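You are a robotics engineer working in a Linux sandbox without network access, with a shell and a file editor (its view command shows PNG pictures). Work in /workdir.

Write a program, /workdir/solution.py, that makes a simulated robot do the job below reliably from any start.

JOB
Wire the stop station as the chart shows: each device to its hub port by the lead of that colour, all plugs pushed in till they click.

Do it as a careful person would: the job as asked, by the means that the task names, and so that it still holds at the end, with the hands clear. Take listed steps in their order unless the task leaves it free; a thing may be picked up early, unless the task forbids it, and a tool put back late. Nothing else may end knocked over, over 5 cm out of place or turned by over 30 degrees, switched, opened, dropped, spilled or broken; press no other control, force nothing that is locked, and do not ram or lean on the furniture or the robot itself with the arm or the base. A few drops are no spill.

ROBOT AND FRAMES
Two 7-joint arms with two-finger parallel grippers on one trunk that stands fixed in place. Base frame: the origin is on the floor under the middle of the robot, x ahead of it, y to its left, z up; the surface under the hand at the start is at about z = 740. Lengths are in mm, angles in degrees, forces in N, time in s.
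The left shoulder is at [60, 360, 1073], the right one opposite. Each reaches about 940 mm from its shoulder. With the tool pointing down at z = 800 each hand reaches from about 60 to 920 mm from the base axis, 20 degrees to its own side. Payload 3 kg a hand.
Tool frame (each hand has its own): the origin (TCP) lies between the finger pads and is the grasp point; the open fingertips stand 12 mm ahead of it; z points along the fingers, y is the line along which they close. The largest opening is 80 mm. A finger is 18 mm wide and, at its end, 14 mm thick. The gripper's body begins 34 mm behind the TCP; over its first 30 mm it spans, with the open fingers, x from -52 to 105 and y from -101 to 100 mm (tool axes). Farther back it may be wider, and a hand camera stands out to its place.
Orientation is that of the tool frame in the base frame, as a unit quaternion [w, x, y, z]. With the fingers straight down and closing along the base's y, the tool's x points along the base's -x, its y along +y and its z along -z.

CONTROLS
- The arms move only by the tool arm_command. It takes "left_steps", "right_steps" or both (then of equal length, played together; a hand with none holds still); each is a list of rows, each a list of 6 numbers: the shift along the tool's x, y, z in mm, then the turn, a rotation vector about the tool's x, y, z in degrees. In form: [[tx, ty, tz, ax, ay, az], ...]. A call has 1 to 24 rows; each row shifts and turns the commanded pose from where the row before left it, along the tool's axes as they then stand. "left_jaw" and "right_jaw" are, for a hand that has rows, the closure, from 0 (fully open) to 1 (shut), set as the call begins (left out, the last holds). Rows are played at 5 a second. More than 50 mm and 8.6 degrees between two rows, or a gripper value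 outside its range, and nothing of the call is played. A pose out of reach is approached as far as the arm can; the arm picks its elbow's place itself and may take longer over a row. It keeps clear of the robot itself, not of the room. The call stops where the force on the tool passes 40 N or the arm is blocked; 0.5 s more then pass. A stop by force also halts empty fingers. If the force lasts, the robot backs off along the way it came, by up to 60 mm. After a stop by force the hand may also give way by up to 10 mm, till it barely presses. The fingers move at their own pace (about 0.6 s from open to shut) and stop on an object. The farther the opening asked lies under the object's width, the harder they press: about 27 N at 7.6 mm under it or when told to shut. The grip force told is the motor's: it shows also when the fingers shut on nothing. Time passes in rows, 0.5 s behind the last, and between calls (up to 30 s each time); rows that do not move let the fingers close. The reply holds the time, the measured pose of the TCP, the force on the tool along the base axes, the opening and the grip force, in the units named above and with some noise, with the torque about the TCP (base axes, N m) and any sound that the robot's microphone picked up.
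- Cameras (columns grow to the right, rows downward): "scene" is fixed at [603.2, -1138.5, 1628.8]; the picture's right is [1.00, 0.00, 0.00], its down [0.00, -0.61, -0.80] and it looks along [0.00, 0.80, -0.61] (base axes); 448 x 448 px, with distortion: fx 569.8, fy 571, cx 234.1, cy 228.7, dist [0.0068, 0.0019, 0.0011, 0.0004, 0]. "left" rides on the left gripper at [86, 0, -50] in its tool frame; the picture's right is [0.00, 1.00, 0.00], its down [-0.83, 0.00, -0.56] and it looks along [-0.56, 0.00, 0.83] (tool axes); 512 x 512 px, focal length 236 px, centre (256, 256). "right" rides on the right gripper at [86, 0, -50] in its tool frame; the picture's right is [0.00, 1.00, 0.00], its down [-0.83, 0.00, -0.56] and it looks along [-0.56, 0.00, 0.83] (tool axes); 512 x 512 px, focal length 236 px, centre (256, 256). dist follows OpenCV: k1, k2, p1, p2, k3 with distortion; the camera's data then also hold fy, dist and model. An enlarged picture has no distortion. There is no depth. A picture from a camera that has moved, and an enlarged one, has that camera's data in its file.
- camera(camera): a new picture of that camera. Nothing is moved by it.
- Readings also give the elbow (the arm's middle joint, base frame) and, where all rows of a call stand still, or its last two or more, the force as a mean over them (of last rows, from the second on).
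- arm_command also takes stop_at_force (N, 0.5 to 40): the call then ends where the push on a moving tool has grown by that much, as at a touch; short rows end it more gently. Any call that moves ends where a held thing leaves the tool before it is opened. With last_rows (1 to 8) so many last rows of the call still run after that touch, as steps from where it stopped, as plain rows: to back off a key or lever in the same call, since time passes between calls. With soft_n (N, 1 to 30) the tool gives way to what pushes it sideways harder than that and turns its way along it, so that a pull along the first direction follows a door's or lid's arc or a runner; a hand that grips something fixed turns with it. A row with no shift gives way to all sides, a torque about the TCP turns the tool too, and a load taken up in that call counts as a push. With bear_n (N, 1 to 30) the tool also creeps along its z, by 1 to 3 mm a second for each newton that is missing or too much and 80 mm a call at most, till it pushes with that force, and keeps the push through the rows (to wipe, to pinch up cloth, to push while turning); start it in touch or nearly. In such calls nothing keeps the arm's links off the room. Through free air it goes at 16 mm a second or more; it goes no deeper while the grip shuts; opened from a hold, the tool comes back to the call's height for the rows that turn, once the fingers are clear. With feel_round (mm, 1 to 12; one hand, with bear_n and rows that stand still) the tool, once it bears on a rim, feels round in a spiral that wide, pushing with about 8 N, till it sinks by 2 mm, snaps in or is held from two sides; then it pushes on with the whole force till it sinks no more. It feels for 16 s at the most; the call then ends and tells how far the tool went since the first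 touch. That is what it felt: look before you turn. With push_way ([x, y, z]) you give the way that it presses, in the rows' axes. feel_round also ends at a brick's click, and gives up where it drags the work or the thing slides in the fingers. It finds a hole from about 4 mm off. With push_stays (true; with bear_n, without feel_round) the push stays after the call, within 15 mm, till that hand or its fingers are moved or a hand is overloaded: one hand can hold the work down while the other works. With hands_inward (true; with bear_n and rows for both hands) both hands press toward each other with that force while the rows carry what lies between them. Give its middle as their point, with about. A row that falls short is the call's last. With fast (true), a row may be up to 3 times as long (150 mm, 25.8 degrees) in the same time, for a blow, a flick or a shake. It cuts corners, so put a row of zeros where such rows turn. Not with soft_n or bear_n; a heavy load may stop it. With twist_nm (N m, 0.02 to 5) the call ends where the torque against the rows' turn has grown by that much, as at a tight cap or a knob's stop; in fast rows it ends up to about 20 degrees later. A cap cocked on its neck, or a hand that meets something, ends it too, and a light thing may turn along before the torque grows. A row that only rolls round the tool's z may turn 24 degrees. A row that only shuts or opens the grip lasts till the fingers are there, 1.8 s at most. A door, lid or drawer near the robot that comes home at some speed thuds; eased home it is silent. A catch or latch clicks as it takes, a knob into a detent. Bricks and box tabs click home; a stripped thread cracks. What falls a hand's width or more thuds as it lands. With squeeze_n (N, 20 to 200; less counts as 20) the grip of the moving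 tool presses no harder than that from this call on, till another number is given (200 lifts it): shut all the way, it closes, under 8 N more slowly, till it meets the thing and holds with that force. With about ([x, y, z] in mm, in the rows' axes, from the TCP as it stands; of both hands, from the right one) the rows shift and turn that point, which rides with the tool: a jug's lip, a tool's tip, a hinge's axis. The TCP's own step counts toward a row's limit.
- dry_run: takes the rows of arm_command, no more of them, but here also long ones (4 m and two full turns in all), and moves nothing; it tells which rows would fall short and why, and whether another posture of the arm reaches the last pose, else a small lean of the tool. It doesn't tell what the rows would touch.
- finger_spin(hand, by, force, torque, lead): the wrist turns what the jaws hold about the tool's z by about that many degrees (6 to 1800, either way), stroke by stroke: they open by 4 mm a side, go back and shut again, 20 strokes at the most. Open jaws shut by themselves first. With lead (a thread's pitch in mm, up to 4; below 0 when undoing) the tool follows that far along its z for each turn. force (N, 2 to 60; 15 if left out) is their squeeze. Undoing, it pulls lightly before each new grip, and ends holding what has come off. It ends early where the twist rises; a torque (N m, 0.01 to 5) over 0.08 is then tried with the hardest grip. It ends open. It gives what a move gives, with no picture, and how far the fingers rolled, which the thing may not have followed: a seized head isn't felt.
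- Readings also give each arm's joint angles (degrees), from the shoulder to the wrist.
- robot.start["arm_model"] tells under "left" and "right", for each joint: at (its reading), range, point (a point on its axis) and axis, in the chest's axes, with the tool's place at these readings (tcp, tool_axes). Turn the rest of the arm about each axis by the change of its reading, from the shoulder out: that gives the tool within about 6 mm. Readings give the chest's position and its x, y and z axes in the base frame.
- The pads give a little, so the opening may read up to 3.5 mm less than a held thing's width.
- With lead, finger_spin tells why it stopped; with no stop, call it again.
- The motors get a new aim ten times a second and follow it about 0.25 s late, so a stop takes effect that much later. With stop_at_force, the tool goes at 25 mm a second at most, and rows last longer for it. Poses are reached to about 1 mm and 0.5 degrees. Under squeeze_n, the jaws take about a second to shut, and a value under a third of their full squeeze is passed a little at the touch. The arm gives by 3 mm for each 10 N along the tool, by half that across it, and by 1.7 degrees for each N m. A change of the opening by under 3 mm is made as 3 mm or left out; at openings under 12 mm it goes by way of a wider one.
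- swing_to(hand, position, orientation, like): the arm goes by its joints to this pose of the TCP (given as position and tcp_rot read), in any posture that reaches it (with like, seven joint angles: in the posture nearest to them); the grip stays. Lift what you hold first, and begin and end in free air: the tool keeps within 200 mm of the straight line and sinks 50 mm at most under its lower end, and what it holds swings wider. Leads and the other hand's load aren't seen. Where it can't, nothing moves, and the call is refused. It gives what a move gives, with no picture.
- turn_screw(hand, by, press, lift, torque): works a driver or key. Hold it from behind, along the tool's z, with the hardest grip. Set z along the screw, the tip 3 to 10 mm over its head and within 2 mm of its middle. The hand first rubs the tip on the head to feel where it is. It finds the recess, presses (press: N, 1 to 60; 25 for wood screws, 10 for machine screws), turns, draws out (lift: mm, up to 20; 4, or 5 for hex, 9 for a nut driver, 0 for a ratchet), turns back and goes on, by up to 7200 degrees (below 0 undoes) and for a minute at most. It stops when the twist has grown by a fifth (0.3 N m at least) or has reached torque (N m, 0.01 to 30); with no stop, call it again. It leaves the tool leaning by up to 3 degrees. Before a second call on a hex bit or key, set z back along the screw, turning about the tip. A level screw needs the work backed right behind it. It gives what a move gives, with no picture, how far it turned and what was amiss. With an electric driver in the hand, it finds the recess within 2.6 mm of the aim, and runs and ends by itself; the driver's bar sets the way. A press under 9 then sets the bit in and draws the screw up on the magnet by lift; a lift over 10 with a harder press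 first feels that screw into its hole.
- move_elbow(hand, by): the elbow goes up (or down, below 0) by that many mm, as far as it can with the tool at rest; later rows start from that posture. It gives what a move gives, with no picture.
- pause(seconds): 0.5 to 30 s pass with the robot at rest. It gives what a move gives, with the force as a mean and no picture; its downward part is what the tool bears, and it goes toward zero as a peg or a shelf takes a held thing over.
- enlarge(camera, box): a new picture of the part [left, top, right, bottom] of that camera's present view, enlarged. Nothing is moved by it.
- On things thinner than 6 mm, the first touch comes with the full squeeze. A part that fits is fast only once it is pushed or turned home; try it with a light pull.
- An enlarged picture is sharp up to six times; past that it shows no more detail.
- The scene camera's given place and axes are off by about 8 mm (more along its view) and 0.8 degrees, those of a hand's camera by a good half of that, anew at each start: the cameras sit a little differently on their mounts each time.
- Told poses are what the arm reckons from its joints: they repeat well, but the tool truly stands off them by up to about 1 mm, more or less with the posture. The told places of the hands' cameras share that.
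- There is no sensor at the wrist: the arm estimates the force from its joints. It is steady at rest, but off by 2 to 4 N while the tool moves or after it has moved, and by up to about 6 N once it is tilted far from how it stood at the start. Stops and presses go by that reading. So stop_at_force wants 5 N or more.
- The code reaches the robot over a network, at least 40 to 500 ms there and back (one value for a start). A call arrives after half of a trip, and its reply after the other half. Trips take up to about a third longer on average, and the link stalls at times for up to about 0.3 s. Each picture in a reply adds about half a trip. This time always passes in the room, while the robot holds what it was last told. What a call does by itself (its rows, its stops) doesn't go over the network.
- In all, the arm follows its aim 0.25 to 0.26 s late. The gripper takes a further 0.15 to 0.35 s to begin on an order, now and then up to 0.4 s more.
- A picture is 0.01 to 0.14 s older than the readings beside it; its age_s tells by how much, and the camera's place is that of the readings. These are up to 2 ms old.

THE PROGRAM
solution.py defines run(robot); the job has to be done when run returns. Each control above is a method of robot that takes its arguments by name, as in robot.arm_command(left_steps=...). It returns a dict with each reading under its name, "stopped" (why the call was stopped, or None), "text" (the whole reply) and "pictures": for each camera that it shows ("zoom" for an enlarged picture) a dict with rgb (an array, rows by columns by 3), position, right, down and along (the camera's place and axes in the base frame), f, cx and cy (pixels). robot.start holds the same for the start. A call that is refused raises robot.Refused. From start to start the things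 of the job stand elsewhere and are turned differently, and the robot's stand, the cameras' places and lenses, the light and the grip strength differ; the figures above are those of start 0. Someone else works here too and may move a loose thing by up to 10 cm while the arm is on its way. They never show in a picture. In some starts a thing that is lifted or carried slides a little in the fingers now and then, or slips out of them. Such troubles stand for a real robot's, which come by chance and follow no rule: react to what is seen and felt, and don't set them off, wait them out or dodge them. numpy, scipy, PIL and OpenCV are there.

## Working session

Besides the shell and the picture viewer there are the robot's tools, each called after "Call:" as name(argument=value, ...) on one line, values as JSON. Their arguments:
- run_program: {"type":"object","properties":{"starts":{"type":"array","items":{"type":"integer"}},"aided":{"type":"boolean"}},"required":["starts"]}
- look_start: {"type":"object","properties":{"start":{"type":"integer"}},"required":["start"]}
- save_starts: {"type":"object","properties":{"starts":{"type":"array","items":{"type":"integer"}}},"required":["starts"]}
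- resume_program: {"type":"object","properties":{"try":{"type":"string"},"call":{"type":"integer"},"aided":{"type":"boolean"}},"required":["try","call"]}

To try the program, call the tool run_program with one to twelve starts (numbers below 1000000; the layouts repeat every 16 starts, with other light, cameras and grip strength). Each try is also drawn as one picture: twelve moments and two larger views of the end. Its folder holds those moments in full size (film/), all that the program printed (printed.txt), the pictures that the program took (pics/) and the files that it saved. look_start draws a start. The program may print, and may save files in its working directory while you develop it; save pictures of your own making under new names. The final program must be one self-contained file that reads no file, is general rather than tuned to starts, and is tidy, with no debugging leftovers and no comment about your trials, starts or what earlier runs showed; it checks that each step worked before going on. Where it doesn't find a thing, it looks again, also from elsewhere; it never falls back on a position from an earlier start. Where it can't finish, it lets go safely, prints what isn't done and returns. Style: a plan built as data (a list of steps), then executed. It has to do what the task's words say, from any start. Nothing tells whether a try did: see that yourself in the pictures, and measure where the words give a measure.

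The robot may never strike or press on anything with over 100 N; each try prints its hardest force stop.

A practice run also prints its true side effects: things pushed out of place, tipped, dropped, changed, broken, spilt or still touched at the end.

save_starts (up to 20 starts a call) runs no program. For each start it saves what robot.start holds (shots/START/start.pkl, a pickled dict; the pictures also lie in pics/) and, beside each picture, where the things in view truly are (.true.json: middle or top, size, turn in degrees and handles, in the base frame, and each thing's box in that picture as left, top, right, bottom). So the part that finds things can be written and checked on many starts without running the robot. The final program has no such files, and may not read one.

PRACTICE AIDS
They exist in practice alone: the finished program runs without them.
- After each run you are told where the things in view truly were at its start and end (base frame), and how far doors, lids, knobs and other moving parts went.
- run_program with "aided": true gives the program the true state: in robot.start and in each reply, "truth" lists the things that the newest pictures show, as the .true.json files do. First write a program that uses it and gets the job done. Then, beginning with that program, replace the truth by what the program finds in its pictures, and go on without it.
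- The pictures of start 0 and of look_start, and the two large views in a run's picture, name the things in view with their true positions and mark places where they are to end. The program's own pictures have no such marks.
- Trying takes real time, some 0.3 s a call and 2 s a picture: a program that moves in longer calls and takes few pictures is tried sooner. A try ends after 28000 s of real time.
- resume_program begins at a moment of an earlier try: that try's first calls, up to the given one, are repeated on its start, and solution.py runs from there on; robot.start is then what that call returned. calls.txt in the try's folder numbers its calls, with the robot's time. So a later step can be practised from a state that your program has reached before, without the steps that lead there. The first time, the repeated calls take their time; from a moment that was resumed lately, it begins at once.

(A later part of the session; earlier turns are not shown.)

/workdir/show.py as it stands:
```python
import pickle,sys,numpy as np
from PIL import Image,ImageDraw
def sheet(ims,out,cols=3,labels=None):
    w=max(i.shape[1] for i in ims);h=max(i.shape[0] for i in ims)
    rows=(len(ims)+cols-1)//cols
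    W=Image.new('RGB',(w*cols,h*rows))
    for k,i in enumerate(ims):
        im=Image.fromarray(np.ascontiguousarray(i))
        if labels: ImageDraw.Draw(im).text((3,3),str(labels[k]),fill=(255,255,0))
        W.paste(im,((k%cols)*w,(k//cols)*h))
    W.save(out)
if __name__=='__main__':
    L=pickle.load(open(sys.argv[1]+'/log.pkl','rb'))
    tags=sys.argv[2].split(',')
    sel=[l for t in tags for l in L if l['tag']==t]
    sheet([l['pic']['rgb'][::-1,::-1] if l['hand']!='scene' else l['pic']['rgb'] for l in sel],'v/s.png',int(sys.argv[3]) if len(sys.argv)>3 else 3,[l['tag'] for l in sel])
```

Call:
run_program(starts=[412,413,414,415,416,417,418,419,420,421,422,423])

```text
start 412: the program ran to its end; ended at 798 s after 360 calls; force stops 0; side effects: none; picture: runs/058_start412/film.png
truly, at the start (base frame, mm): yellow lead middle [575.0, -60.0, 745.0]; yellow plug middle [692.0, -91.0, 747.0], turned -117.0 degrees; yellow plug middle [668.0, -137.0, 747.0], turned -117.0 degrees; green lead middle [586.0, 333.0, 743.0]; green plug middle [684.0, 402.0, 747.0], turned -67.0 degrees; green plug middle [704.0, 354.0, 747.0], turned -67.0 degrees; red lead middle [647.0, -334.0, 743.0]; red plug middle [746.0, -266.0, 747.0], turned -68.0 degrees; red plug middle [766.0, -315.0, 747.0], turned -68.0 degrees; blue lead middle [658.0, -33.0, 743.0]; blue plug middle [748.0, 46.0, 747.0], turned -62.0 degrees; blue plug middle [774.0, 1.0, 747.0], turned -61.0 degrees; white lead middle [622.0, 236.0, 743.0]; white plug middle [739.0, 262.0, 747.0], turned -90.0 degrees; white plug middle [739.0, 210.0, 747.0], turned -90.0 degrees
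truly, at the end (base frame, mm): yellow lead middle [673.0, 180.0, 768.0]; yellow plug middle [777.0, 275.0, 785.0], turned -89.0 degrees; yellow plug middle [777.0, 75.0, 785.0], turned 90.0 degrees; green lead middle [673.0, 102.0, 766.0]; green plug middle [777.0, 200.0, 785.0], turned -90.0 degrees; green plug middle [777.0, -5.0, 785.0], turned 91.0 degrees; red lead middle [683.0, -11.0, 767.0]; red plug middle [777.0, 115.0, 785.0], turned 89.0 degrees; red plug middle [777.0, -130.0, 785.0], turned -90.0 degrees; blue lead middle [700.0, -72.0, 767.0]; blue plug middle [777.0, -205.0, 785.0], turned -89.0 degrees; blue plug middle [776.0, 35.0, 785.0], turned 91.0 degrees; white lead middle [701.0, -153.0, 769.0]; white plug middle [777.0, -45.0, 785.0], turned 90.0 degrees; white plug middle [776.0, -280.0, 785.0], turned -91.0 degrees
Trouble: stopped in row 9 (left hand): the held thing left the tool; the commanded pose is now the measured one.
All leads are plugged in as the chart shows.

start 413: the program ran to its end; ended at 853 s after 357 calls; force stops 0; side effects: none; picture: runs/058_start413/film.png
truly, at the start (base frame, mm): yellow lead middle [415.0, -114.0, 742.0]; yellow plug middle [517.0, -49.0, 747.0], turned -70.0 degrees; yellow plug middle [535.0, -97.0, 747.0], turned -70.0 degrees; green lead middle [601.0, 399.0, 743.0]; green plug middle [722.0, 408.0, 747.0], turned -98.0 degrees; green plug middle [714.0, 357.0, 747.0], turned -98.0 degrees; red lead middle [585.0, -177.0, 743.0]; red plug middle [705.0, -163.0, 747.0], turned -96.0 degrees; red plug middle [699.0, -214.0, 747.0], turned -96.0 degrees; blue lead middle [607.0, 187.0, 744.0]; blue plug middle [726.0, 177.0, 747.0], turned -108.0 degrees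; blue plug middle [713.0, 123.0, 747.0], turned -111.0 degrees; white lead middle [596.0, 223.0, 745.0]; white plug middle [687.0, 308.0, 747.0], turned -57.0 degrees; white plug middle [706.0, 262.0, 748.0], turned -56.0 degrees
truly, at the end (base frame, mm): yellow lead middle [637.0, 166.0, 771.0]; yellow plug middle [727.0, 275.0, 785.0], turned -90.0 degrees; yellow plug middle [727.0, 75.0, 785.0], turned 90.0 degrees; green lead middle [623.0, 101.0, 767.0]; green plug middle [727.0, 199.0, 785.0], turned -89.0 degrees; green plug middle [727.0, -5.0, 785.0], turned 91.0 degrees; red lead middle [633.0, -12.0, 764.0]; red plug middle [727.0, 115.0, 785.0], turned 89.0 degrees; red plug middle [726.0, -130.0, 785.0], turned -91.0 degrees; blue lead middle [649.0, -86.0, 777.0]; blue plug middle [726.0, 34.0, 785.0], turned 90.0 degrees; blue plug middle [727.0, -205.0, 785.0], turned -90.0 degrees; white lead middle [629.0, -156.0, 764.0]; white plug middle [727.0, -45.0, 785.0], turned -90.0 degrees; white plug middle [726.0, -280.0, 785.0], turned 87.0 degrees; wiring chart middle [1038.0, -32.0, 873.0], turned -104.0 degrees
All leads are plugged in as the chart shows.

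start 414: the program ran to its end; ended at 881 s after 341 calls; force stops 0; side effects: none; picture: runs/058_start414/film.png
truly, at the start (base frame, mm): yellow lead middle [504.0, -206.0, 743.0]; yellow plug middle [616.0, -161.0, 747.0], turned -81.0 degrees; yellow plug middle [625.0, -213.0, 747.0], turned -81.0 degrees; green lead middle [474.0, 165.0, 743.0]; green plug middle [583.0, 217.0, 747.0], turned -77.0 degrees; green plug middle [595.0, 166.0, 747.0], turned -77.0 degrees; red lead middle [661.0, -498.0, 743.0]; red plug middle [762.0, -431.0, 747.0], turned -69.0 degrees; red plug middle [780.0, -480.0, 747.0], turned -69.0 degrees; blue lead middle [562.0, 8.0, 743.0]; blue plug middle [683.0, 7.0, 747.0], turned -103.0 degrees; blue plug middle [671.0, -43.0, 747.0], turned -103.0 degrees; white lead middle [560.0, 125.0, 743.0]; white plug middle [674.0, 172.0, 747.0], turned -89.0 degrees; white plug middle [675.0, 120.0, 747.0], turned -89.0 degrees
truly, at the end (base frame, mm): yellow lead middle [687.0, 58.0, 771.0]; yellow plug middle [777.0, 175.0, 785.0], turned -90.0 degrees; yellow plug middle [776.0, -25.0, 785.0], turned 91.0 degrees; green lead middle [676.0, 6.0, 762.0]; green plug middle [776.0, 100.0, 785.0], turned -89.0 degrees; green plug middle [777.0, -105.0, 785.0], turned 91.0 degrees; red lead middle [682.0, -112.0, 768.0]; red plug middle [777.0, 15.0, 785.0], turned 89.0 degrees; red plug middle [776.0, -230.0, 785.0], turned -90.0 degrees; blue lead middle [683.0, -179.0, 768.0]; blue plug middle [776.0, -65.0, 785.0], turned -89.0 degrees; blue plug middle [776.0, -305.0, 785.0], turned 90.0 degrees; white lead middle [679.0, -265.0, 767.0]; white plug middle [777.0, -145.0, 785.0], turned -90.0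 degrees; white plug middle [776.0, -380.0, 785.0], turned 151.0 degrees; wiring chart middle [1056.0, -201.0, 873.0], turned -85.0 degrees
Trouble: stopped in row 14 (right hand): the held thing left the tool; the commanded pose is now the measured one.
All leads are plugged in as the chart shows.

start 415: the program ran to its end; ended at 1205 s after 452 calls; force stops 0; side effects: none; picture: runs/058_start415/film.png
truly, at the start (base frame, mm): yellow lead middle [447.0, -105.0, 743.0]; yellow plug middle [565.0, -128.0, 747.0], turned -113.0 degrees; yellow plug middle [545.0, -175.0, 747.0], turned -113.0 degrees; green lead middle [621.0, 332.0, 743.0]; green plug middle [741.0, 314.0, 747.0], turned -111.0 degrees; green plug middle [722.0, 265.0, 747.0], turned -111.0 degrees; red lead middle [601.0, -409.0, 743.0]; red plug middle [676.0, -314.0, 747.0], turned -51.0 degrees; red plug middle [709.0, -355.0, 747.0], turned -51.0 degrees; blue lead middle [505.0, 6.0, 743.0]; blue plug middle [625.0, -10.0, 747.0], turned -110.0 degrees; blue plug middle [606.0, -60.0, 747.0], turned -111.0 degrees; white lead middle [520.0, 98.0, 743.0]; white plug middle [627.0, 147.0, 747.0], turned -75.0 degrees; white plug middle [634.0, 126.0, 747.0], turned -66.0 degrees
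truly, at the end (base frame, mm): yellow lead middle [647.0, 98.0, 771.0]; yellow plug middle [727.0, 225.0, 785.0], turned 90.0 degrees; yellow plug middle [727.0, 25.0, 785.0], turned -91.0 degrees; green lead middle [640.0, 22.0, 772.0]; green plug middle [727.0, -55.0, 785.0], turned 89.0 degrees; green plug middle [726.0, 150.0, 785.0], turned -92.0 degrees; red lead middle [636.0, -51.0, 761.0]; red plug middle [726.0, -180.0, 785.0], turned -91.0 degrees; red plug middle [727.0, 65.0, 785.0], turned 90.0 degrees; blue lead middle [631.0, -131.0, 765.0]; blue plug middle [727.0, -15.0, 785.0], turned -90.0 degrees; blue plug middle [726.0, -255.0, 785.0], turned 90.0 degrees; white lead middle [660.0, -197.0, 772.0]; white plug middle [727.0, -95.0, 785.0], turned -89.0 degrees; white plug middle [726.0, -330.0, 786.0], turned 91.0 degrees; wiring chart middle [1006.0, -112.0, 873.0], turned -93.0 degrees
Trouble: a white plug sits badly in the fingers.
Trouble: a white plug sits badly in the fingers.
Trouble: the white lead was missed.
All leads are plugged in as the chart shows.

start 416: the program ran to its end; ended at 792 s after 358 calls; force stops 0; side effects: none; picture: runs/058_start416/film.png
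truly, at the start (base frame, mm): yellow lead middle [609.0, -226.0, 743.0]; yellow plug middle [724.0, -191.0, 747.0], turned -86.0 degrees; yellow plug middle [728.0, -243.0, 747.0], turned -86.0 degrees; green lead middle [442.0, 309.0, 743.0]; green plug middle [555.0, 351.0, 747.0], turned -82.0 degrees; green plug middle [562.0, 299.0, 747.0], turned -82.0 degrees; red lead middle [630.0, -397.0, 743.0]; red plug middle [748.0, -374.0, 747.0], turned -91.0 degrees; red plug middle [747.0, -426.0, 747.0], turned -91.0 degrees; blue lead middle [528.0, -24.0, 743.0]; blue plug middle [607.0, 67.0, 747.0], turned -54.0 degrees; blue plug middle [638.0, 25.0, 747.0], turned -53.0 degrees; white lead middle [607.0, 101.0, 743.0]; white plug middle [708.0, 100.0, 747.0], turned -79.0 degrees; white plug middle [718.0, 49.0, 747.0], turned -79.0 degrees
truly, at the end (base frame, mm): yellow lead middle [709.0, 180.0, 758.0]; yellow plug middle [727.0, 275.0, 785.0], turned -90.0 degrees; yellow plug middle [727.0, 75.0, 785.0], turned 90.0 degrees; green lead middle [626.0, 104.0, 764.0]; green plug middle [727.0, 200.0, 785.0], turned -90.0 degrees; green plug middle [726.0, -5.0, 785.0], turned 92.0 degrees; red lead middle [632.0, -12.0, 767.0]; red plug middle [726.0, 115.0, 786.0], turned 86.0 degrees; red plug middle [726.0, -130.0, 785.0], turned -90.0 degrees; blue lead middle [632.0, -81.0, 765.0]; blue plug middle [727.0, 35.0, 785.0], turned -90.0 degrees; blue plug middle [726.0, -205.0, 785.0], turned 91.0 degrees; white lead middle [645.0, -153.0, 764.0]; white plug middle [726.0, -45.0, 785.0], turned -88.0 degrees; white plug middle [727.0, -280.0, 785.0], turned -90.0 degrees; wiring chart middle [1062.0, 119.0, 873.0], turned -73.0 degrees
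All leads are plugged in as the chart shows.

start 417: the program ran to its end; ended at 769 s after 331 calls; force stops 0; side effects: none; picture: runs/058_start417/film.png
truly, at the start (base frame, mm): yellow lead middle [452.0, -189.0, 743.0]; yellow plug middle [544.0, -111.0, 747.0], turned -62.0 degrees; yellow plug middle [569.0, -157.0, 747.0], turned -62.0 degrees; green lead middle [598.0, 397.0, 743.0]; green plug middle [716.0, 373.0, 747.0], turned -114.0 degrees; green plug middle [695.0, 325.0, 747.0], turned -114.0 degrees; red lead middle [576.0, -282.0, 743.0]; red plug middle [688.0, -237.0, 747.0], turned -81.0 degrees; red plug middle [697.0, -289.0, 747.0], turned -81.0 degrees; blue lead middle [510.0, 27.0, 743.0]; blue plug middle [620.0, 77.0, 747.0], turned -78.0 degrees; blue plug middle [630.0, 26.0, 747.0], turned -78.0 degrees; white lead middle [597.0, 246.0, 743.0]; white plug middle [716.0, 265.0, 747.0], turned -93.0 degrees; white plug middle [713.0, 213.0, 747.0], turned -93.0 degrees
truly, at the end (base frame, mm): yellow lead middle [621.0, 178.0, 788.0]; yellow plug middle [727.0, 75.0, 785.0], turned -91.0 degrees; yellow plug middle [727.0, 275.0, 785.0], turned 89.0 degrees; green lead middle [625.0, 94.0, 764.0]; green plug middle [726.0, -5.0, 785.0], turned 90.0 degrees; green plug middle [726.0, 200.0, 785.0], turned -89.0 degrees; red lead middle [632.0, -12.0, 765.0]; red plug middle [727.0, 115.0, 785.0], turned 89.0 degrees; red plug middle [727.0, -130.0, 785.0], turned -90.0 degrees; blue lead middle [631.0, -89.0, 764.0]; blue plug middle [726.0, 35.0, 785.0], turned 89.0 degrees; blue plug middle [726.0, -205.0, 785.0], turned -90.0 degrees; white lead middle [640.0, -157.0, 770.0]; white plug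 middle [727.0, -45.0, 785.0], turned 90.0 degrees; white plug middle [726.0, -280.0, 785.0], turned -91.0 degrees; wiring chart middle [1054.0, -118.0, 873.0], turned -81.0 degrees
All leads are plugged in as the chart shows.

start 418: the program ran to its end; ended at 922 s after 385 calls; force stops 0; side effects: none; picture: runs/058_start418/film.png
truly, at the start (base frame, mm): yellow lead middle [516.0, 15.0, 747.0]; yellow plug middle [640.0, 13.0, 748.0], turned -103.0 degrees; yellow plug middle [620.0, -42.0, 750.0], turned -104.0 degrees; green lead middle [472.0, 472.0, 743.0]; green plug middle [593.0, 475.0, 747.0], turned -101.0 degrees; green plug middle [583.0, 424.0, 747.0], turned -101.0 degrees; red lead middle [609.0, -75.0, 743.0]; red plug middle [723.0, -115.0, 747.0], turned -125.0 degrees; red plug middle [693.0, -158.0, 747.0], turned -125.0 degrees; blue lead middle [542.0, 40.0, 743.0]; blue plug middle [625.0, 127.0, 747.0], turned -59.0 degrees; blue plug middle [655.0, 84.0, 747.0], turned -55.0 degrees; white lead middle [610.0, 318.0, 743.0]; white plug middle [696.0, 403.0, 747.0], turned -58.0 degrees; white plug middle [724.0, 358.0, 747.0], turned -58.0 degrees
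truly, at the end (base frame, mm): yellow lead middle [622.0, 279.0, 766.0]; yellow plug middle [727.0, 375.0, 785.0], turned -90.0 degrees; yellow plug middle [727.0, 175.0, 785.0], turned 90.0 degrees; green lead middle [626.0, 195.0, 761.0]; green plug middle [727.0, 95.0, 785.0], turned 89.0 degrees; green plug middle [727.0, 300.0, 785.0], turned -90.0 degrees; red lead middle [647.0, 88.0, 772.0]; red plug middle [727.0, -30.0, 785.0], turned 89.0 degrees; red plug middle [727.0, 215.0, 785.0], turned -90.0 degrees; blue lead middle [660.0, 29.0, 766.0]; blue plug middle [727.0, 135.0, 785.0], turned -89.0 degrees; blue plug middle [727.0, -105.0, 785.0], turned 90.0 degrees; white lead middle [634.0, -58.0, 763.0]; white plug middle [726.0, -180.0, 785.0], turned 89.0 degrees; white plug middle [727.0, 55.0, 785.0], turned -91.0 degrees; wiring chart middle [1039.0, 198.0, 873.0], turned -108.0 degrees
All leads are plugged in as the chart shows.

start 419: the program ran to its end; ended at 764 s after 353 calls; force stops 0; side effects: none; picture: runs/058_start419/film.png
truly, at the start (base frame, mm): yellow lead middle [568.0, -183.0, 743.0]; yellow plug middle [673.0, -124.0, 747.0], turned -74.0 degrees; yellow plug middle [688.0, -174.0, 747.0], turned -74.0 degrees; green lead middle [475.0, 270.0, 743.0]; green plug middle [595.0, 285.0, 747.0], turned -95.0 degrees; green plug middle [591.0, 234.0, 747.0], turned -95.0 degrees; red lead middle [576.0, -320.0, 743.0]; red plug middle [671.0, -246.0, 747.0], turned -65.0 degrees; red plug middle [693.0, -293.0, 747.0], turned -65.0 degrees; blue lead middle [599.0, -28.0, 743.0]; blue plug middle [708.0, 22.0, 747.0], turned -78.0 degrees; blue plug middle [719.0, -29.0, 747.0], turned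 -78.0 degrees; white lead middle [602.0, 136.0, 743.0]; white plug middle [722.0, 125.0, 747.0], turned -108.0 degrees; white plug middle [706.0, 75.0, 747.0], turned -108.0 degrees
truly, at the end (base frame, mm): yellow lead middle [623.0, 119.0, 764.0]; yellow plug middle [726.0, 225.0, 785.0], turned 90.0 degrees; yellow plug middle [726.0, 25.0, 785.0], turned -91.0 degrees; green lead middle [624.0, 52.0, 766.0]; green plug middle [726.0, 150.0, 785.0], turned -90.0 degrees; green plug middle [726.0, -55.0, 785.0], turned 92.0 degrees; red lead middle [634.0, -54.0, 767.0]; red plug middle [726.0, 65.0, 785.0], turned -89.0 degrees; red plug middle [727.0, -180.0, 785.0], turned 90.0 degrees; blue lead middle [644.0, -125.0, 769.0]; blue plug middle [726.0, -255.0, 785.0], turned -90.0 degrees; blue plug middle [726.0, -15.0, 786.0], turned 91.0 degrees; white lead middle [630.0, -217.0, 782.0]; white plug middle [726.0, -330.0, 785.0], turned 90.0 degrees; white plug middle [727.0, -95.0, 785.0], turned -90.0 degrees
All leads are plugged in as the chart shows.

start 420: the program ran to its end; ended at 711 s after 304 calls; force stops 0; side effects: none; picture: runs/058_start420/film.png
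truly, at the start (base frame, mm): yellow lead middle [501.0, -167.0, 743.0]; yellow plug middle [620.0, -188.0, 747.0], turned -112.0 degrees; yellow plug middle [600.0, -236.0, 747.0], turned -112.0 degrees; green lead middle [566.0, 315.0, 743.0]; green plug middle [650.0, 399.0, 747.0], turned -58.0 degrees; green plug middle [680.0, 358.0, 747.0], turned -58.0 degrees; red lead middle [487.0, -253.0, 743.0]; red plug middle [601.0, -292.0, 747.0], turned -122.0 degrees; red plug middle [574.0, -337.0, 747.0], turned -122.0 degrees; blue lead middle [591.0, -3.0, 743.0]; blue plug middle [711.0, 11.0, 747.0], turned -96.0 degrees; blue plug middle [705.0, -41.0, 747.0], turned -96.0 degrees; white lead middle [516.0, 254.0, 747.0]; white plug middle [625.0, 210.0, 747.0], turned 72.0 degrees; white plug middle [593.0, 172.0, 748.0], turned 37.0 degrees
truly, at the end (base frame, mm): yellow lead middle [622.0, 170.0, 768.0]; yellow plug middle [727.0, 275.0, 785.0], turned 90.0 degrees; yellow plug middle [726.0, 75.0, 786.0], turned -91.0 degrees; green lead middle [623.0, 102.0, 766.0]; green plug middle [727.0, 200.0, 785.0], turned -89.0 degrees; green plug middle [727.0, -5.0, 785.0], turned 90.0 degrees; red lead middle [632.0, -11.0, 767.0]; red plug middle [727.0, 115.0, 785.0], turned 90.0 degrees; red plug middle [726.0, -130.0, 786.0], turned -90.0 degrees; blue lead middle [631.0, -87.0, 767.0]; blue plug middle [727.0, -205.0, 785.0], turned 90.0 degrees; blue plug middle [727.0, 35.0, 785.0], turned -89.0 degrees; white lead middle [629.0, -167.0, 784.0]; white plug middle [726.0, -46.0, 785.0], turned 91.0 degrees; white plug middle [727.0, -280.0, 785.0], turned -91.0 degrees; wiring chart middle [1019.0, 88.0, 873.0], turned -103.0 degrees
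All leads are plugged in as the chart shows.

start 421: the program ran to its end; ended at 1053 s after 470 calls; force stops 0; side effects: none; picture: runs/058_start421/film.png
truly, at the start (base frame, mm): yellow lead middle [471.0, -118.0, 743.0]; yellow plug middle [591.0, -127.0, 747.0], turned -107.0 degrees; yellow plug middle [576.0, -177.0, 747.0], turned -107.0 degrees; green lead middle [453.0, 253.0, 743.0]; green plug middle [573.0, 264.0, 747.0], turned -97.0 degrees; green plug middle [567.0, 213.0, 747.0], turned -97.0 degrees; red lead middle [568.0, -248.0, 743.0]; red plug middle [680.0, -291.0, 747.0], turned -123.0 degrees; red plug middle [652.0, -334.0, 747.0], turned -123.0 degrees; blue lead middle [513.0, 33.0, 743.0]; blue plug middle [621.0, -20.0, 747.0], turned -129.0 degrees; blue plug middle [588.0, -60.0, 747.0], turned -129.0 degrees; white lead middle [502.0, 135.0, 743.0]; white plug middle [620.0, 158.0, 747.0], turned -91.0 degrees; white plug middle [619.0, 106.0, 747.0], turned -91.0 degrees
truly, at the end (base frame, mm): yellow lead middle [645.0, 139.0, 779.0]; yellow plug middle [727.0, 225.0, 785.0], turned -90.0 degrees; yellow plug middle [727.0, 25.0, 785.0], turned -89.0 degrees; green lead middle [625.0, 54.0, 764.0]; green plug middle [727.0, 150.0, 785.0], turned -90.0 degrees; green plug middle [727.0, -55.0, 785.0], turned 90.0 degrees; red lead middle [633.0, -63.0, 766.0]; red plug middle [727.0, 65.0, 785.0], turned 91.0 degrees; red plug middle [727.0, -180.0, 785.0], turned -90.0 degrees; blue lead middle [633.0, -137.0, 762.0]; blue plug middle [726.0, -255.0, 785.0], turned 88.0 degrees; blue plug middle [727.0, -15.0, 785.0], turned -89.0 degrees; white lead middle [634.0, -219.0, 764.0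]; white plug middle [726.0, -330.0, 785.0], turned 90.0 degrees; white plug middle [726.0, -96.0, 785.0], turned -88.0 degrees; wiring chart middle [998.0, -99.0, 873.0], turned -75.0 degrees
Trouble: the yellow lead was missed.
Trouble: stopped in row 15 (left hand): the force on the tool changed by as much as was asked; the commanded pose now lies on the row's line, as far along as the tool got.
All leads are plugged in as the chart shows.

start 422: the program ran to its end; ended at 853 s after 384 calls; force stops 0; side effects: none; picture: runs/058_start422/film.png
truly, at the start (base frame, mm): yellow lead middle [487.0, -214.0, 743.0]; yellow plug middle [605.0, -190.0, 747.0], turned -91.0 degrees; yellow plug middle [604.0, -242.0, 747.0], turned -91.0 degrees; green lead middle [620.0, 398.0, 743.0]; green plug middle [740.0, 379.0, 747.0], turned -111.0 degrees; green plug middle [721.0, 331.0, 747.0], turned -111.0 degrees; red lead middle [596.0, -331.0, 743.0]; red plug middle [714.0, -305.0, 747.0], turned -90.0 degrees; red plug middle [714.0, -357.0, 747.0], turned -90.0 degrees; blue lead middle [601.0, 19.0, 743.0]; blue plug middle [721.0, 16.0, 747.0], turned -104.0 degrees; blue plug middle [709.0, -34.0, 747.0], turned -104.0 degrees; white lead middle [560.0, 181.0, 743.0]; white plug middle [679.0, 166.0, 747.0], turned -110.0 degrees; white plug middle [662.0, 117.0, 747.0], turned -110.0 degrees
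truly, at the end (base frame, mm): yellow lead middle [645.0, 156.0, 766.0]; yellow plug middle [727.0, 275.0, 785.0], turned -90.0 degrees; yellow plug middle [727.0, 75.0, 785.0], turned 90.0 degrees; green lead middle [624.0, 101.0, 767.0]; green plug middle [727.0, 200.0, 785.0], turned -90.0 degrees; green plug middle [727.0, -5.0, 785.0], turned 91.0 degrees; red lead middle [652.0, 2.0, 790.0]; red plug middle [727.0, 115.0, 785.0], turned -89.0 degrees; red plug middle [727.0, -130.0, 785.0], turned 90.0 degrees; blue lead middle [649.0, -85.0, 770.0]; blue plug middle [726.0, -205.0, 785.0], turned 91.0 degrees; blue plug middle [727.0, 35.0, 785.0], turned -90.0 degrees; white lead middle [631.0, -156.0, 763.0]; white plug middle [727.0, -45.0, 785.0], turned -90.0 degrees; white plug middle [726.0, -280.0, 785.0], turned 87.0 degrees; wiring chart middle [1016.0, -31.0, 873.0], turned -73.0 degrees
Trouble: the red lead does not lie as it did.
All leads are plugged in as the chart shows.

start 423: the program ran to its end; ended at 1152 s after 460 calls; force stops 0; side effects: none; picture: runs/058_start423/film.png
truly, at the start (base frame, mm): yellow lead middle [490.0, -97.0, 743.0]; yellow plug middle [610.0, -86.0, 747.0], turned -97.0 degrees; yellow plug middle [603.0, -137.0, 747.0], turned -97.0 degrees; green lead middle [502.0, 263.0, 743.0]; green plug middle [601.0, 333.0, 747.0], turned -67.0 degrees; green plug middle [619.0, 286.0, 748.0], turned -65.0 degrees; red lead middle [550.0, -347.0, 743.0]; red plug middle [671.0, -349.0, 747.0], turned -103.0 degrees; red plug middle [659.0, -399.0, 747.0], turned -103.0 degrees; blue lead middle [578.0, 131.0, 743.0]; blue plug middle [695.0, 103.0, 747.0], turned -116.0 degrees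; blue plug middle [672.0, 56.0, 747.0], turned -116.0 degrees; white lead middle [603.0, 220.0, 744.0]; white plug middle [722.0, 208.0, 747.0], turned -109.0 degrees; white plug middle [707.0, 158.0, 747.0], turned -109.0 degrees
truly, at the end (base frame, mm): yellow lead middle [647.0, 158.0, 778.0]; yellow plug middle [727.0, 275.0, 785.0], turned -90.0 degrees; yellow plug middle [727.0, 75.0, 785.0], turned 90.0 degrees; green lead middle [626.0, 105.0, 763.0]; green plug middle [727.0, -5.0, 785.0], turned 90.0 degrees; green plug middle [727.0, 200.0, 785.0], turned -90.0 degrees; red lead middle [632.0, -12.0, 767.0]; red plug middle [726.0, 115.0, 785.0], turned 88.0 degrees; red plug middle [727.0, -130.0, 785.0], turned -91.0 degrees; blue lead middle [634.0, -89.0, 760.0]; blue plug middle [726.0, -205.0, 785.0], turned 88.0 degrees; blue plug middle [727.0, 35.0, 785.0], turned -90.0 degrees; white lead middle [643.0, -145.0, 767.0]; white plug middle [727.0, -45.0, 785.0], turned 90.0 degrees; white plug middle [727.0, -280.0, 785.0], turned -90.0 degrees
Trouble: the white lead was missed.
Trouble: stopped in row 6 (left hand): the held thing left the tool; the commanded pose is now the measured one.
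Trouble: a green plug sits badly in the fingers.
All leads are plugged in as the chart shows.
```

View /workdir/runs/058_start414/film.png

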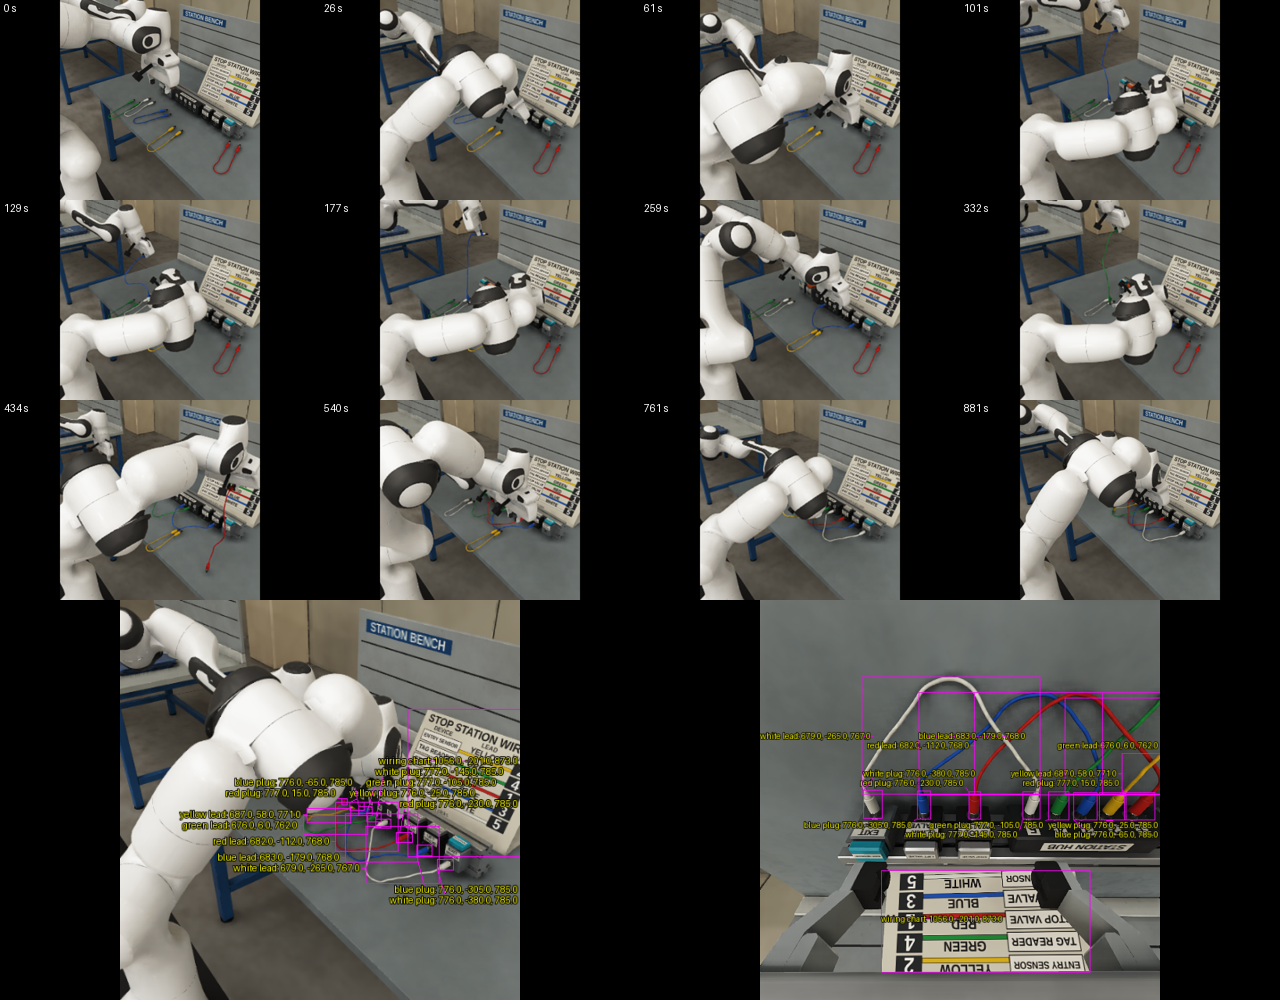

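```bash
cd /workdir && python3 - <<'E'
import glob,numpy as np
from PIL import Image
from show import sheet
ims=[];labs=[]
for s in (414,416,423):
    for h in ('left','right'):
        f=sorted(glob.glob('runs/058_start%d/pics/*_%s.png'%(s,h)))[-1]
        ims.append(np.array(Image.open(f).convert('RGB'))[::-1,::-1]); labs.append(f[9:])
sheet([ims[i] for i in (0,2,4,1,3,5)],'v/s.png',3,[labs[i] for i in (0,2,4,1,3,5)])
E
md5sum solution.py runs/058_start423/solution.py; grep -n "#" solution.py | grep -i "start\b\|trial\|run [0-9]\|debug\|todo" ; tail -n 60 solution.py
```

```text
ca8046ea1cc386087b66d32883031d06  solution.py
ca8046ea1cc386087b66d32883031d06  runs/058_start423/solution.py
# ---------------------------------------------------------------- the plan

@dataclass
class Stage:
    """Steps that are gone through till a goal is reached, or till they have failed so often in a row."""
    goal: str
    steps: list
    reached: Callable
    patience: int


PLAN = [
    Stage("finding the sockets", [Job.survey], lambda job: job.station, 3),
    Stage("reading the chart", [Job.read_labels, Job.read_chart], lambda job: job.wires, 3),
    Stage("plugging in the leads", [Job.choose_lead, Job.take_lead, Job.draw_out, Job.hoist, Job.catch_plug,
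                                    Job.put_cord_down, Job.hoist, Job.catch_plug, Job.carry_to_rail,
                                    Job.plug_into_device, Job.plug_into_hub, Job.inspect],
          lambda job: not job.open_wires(), 25),
    Stage("pressing the plugs home", [Job.press_home, Job.inspect], lambda job: not job.tugged_wires(), 3),
]
RECOVERY = [Job.keep_one_hold, Job.pull_out, Job.start_afresh, Job.clear_hands]
GIVING_UP = [Job.lay_down, Job.clear_hands]
MOST_ROUNDS = 80
BAD_PICTURE = (ValueError, IndexError, cv2.error)       # what the fitting raises where a picture shows nothing of use


def attempt(job, steps):
    """Goes through the steps till one fails, and tells whether all of them worked."""
    try:
        for step in steps:
            step(job)
    except (Trouble, *BAD_PICTURE) as trouble:
        print(f"Trouble: {trouble}.")
        return False
    return True


def open_stage(job):
    """The first stage whose goal is not reached, be it not yet or no longer."""
    return next((stage for stage in PLAN if not stage.reached(job)), None)


def run(robot):
    job = Job(robot)
    for _ in range(MOST_ROUNDS):
        stage = open_stage(job)
        if not stage or job.failures >= stage.patience:
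            break
        if attempt(job, stage.steps):
            job.failures = 0
        else:
            job.failures += 1
            for step in RECOVERY:
                attempt(job, [step])
    if stage := open_stage(job):
        for step in GIVING_UP:
            attempt(job, [step])
        print(f"Not done: {stage.goal}.", *(f"The {wire.colour} lead is not in." for wire in job.open_wires()))
    else:
        print("All leads are plugged in as the chart shows.")
```

View /workdir/v/s.png

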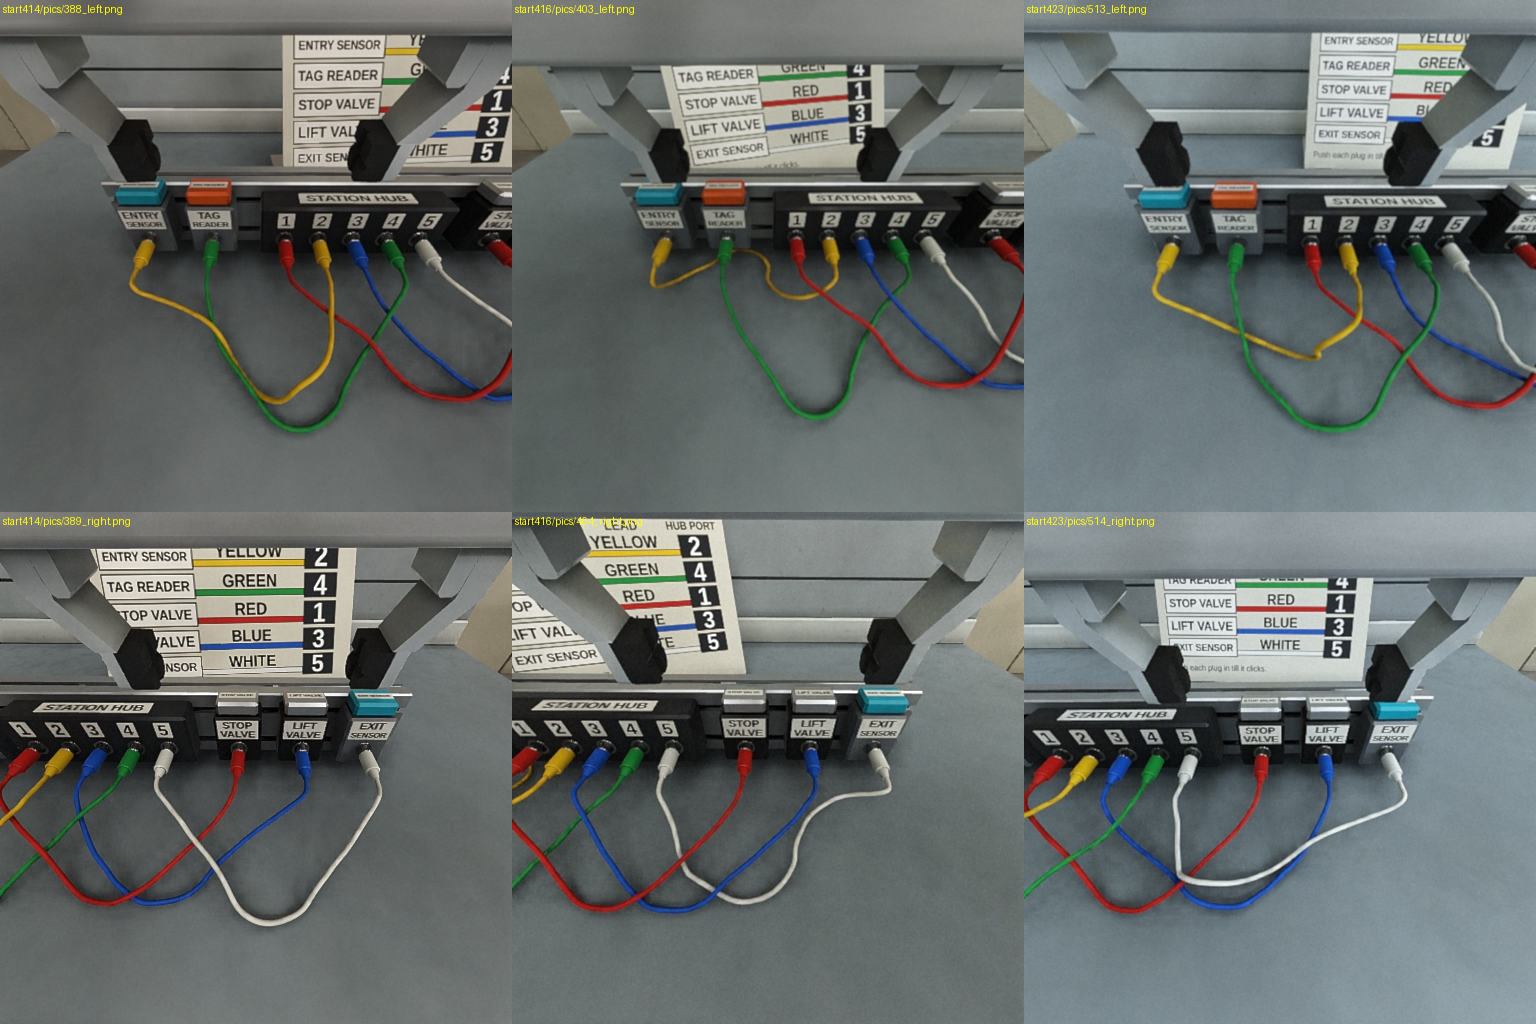

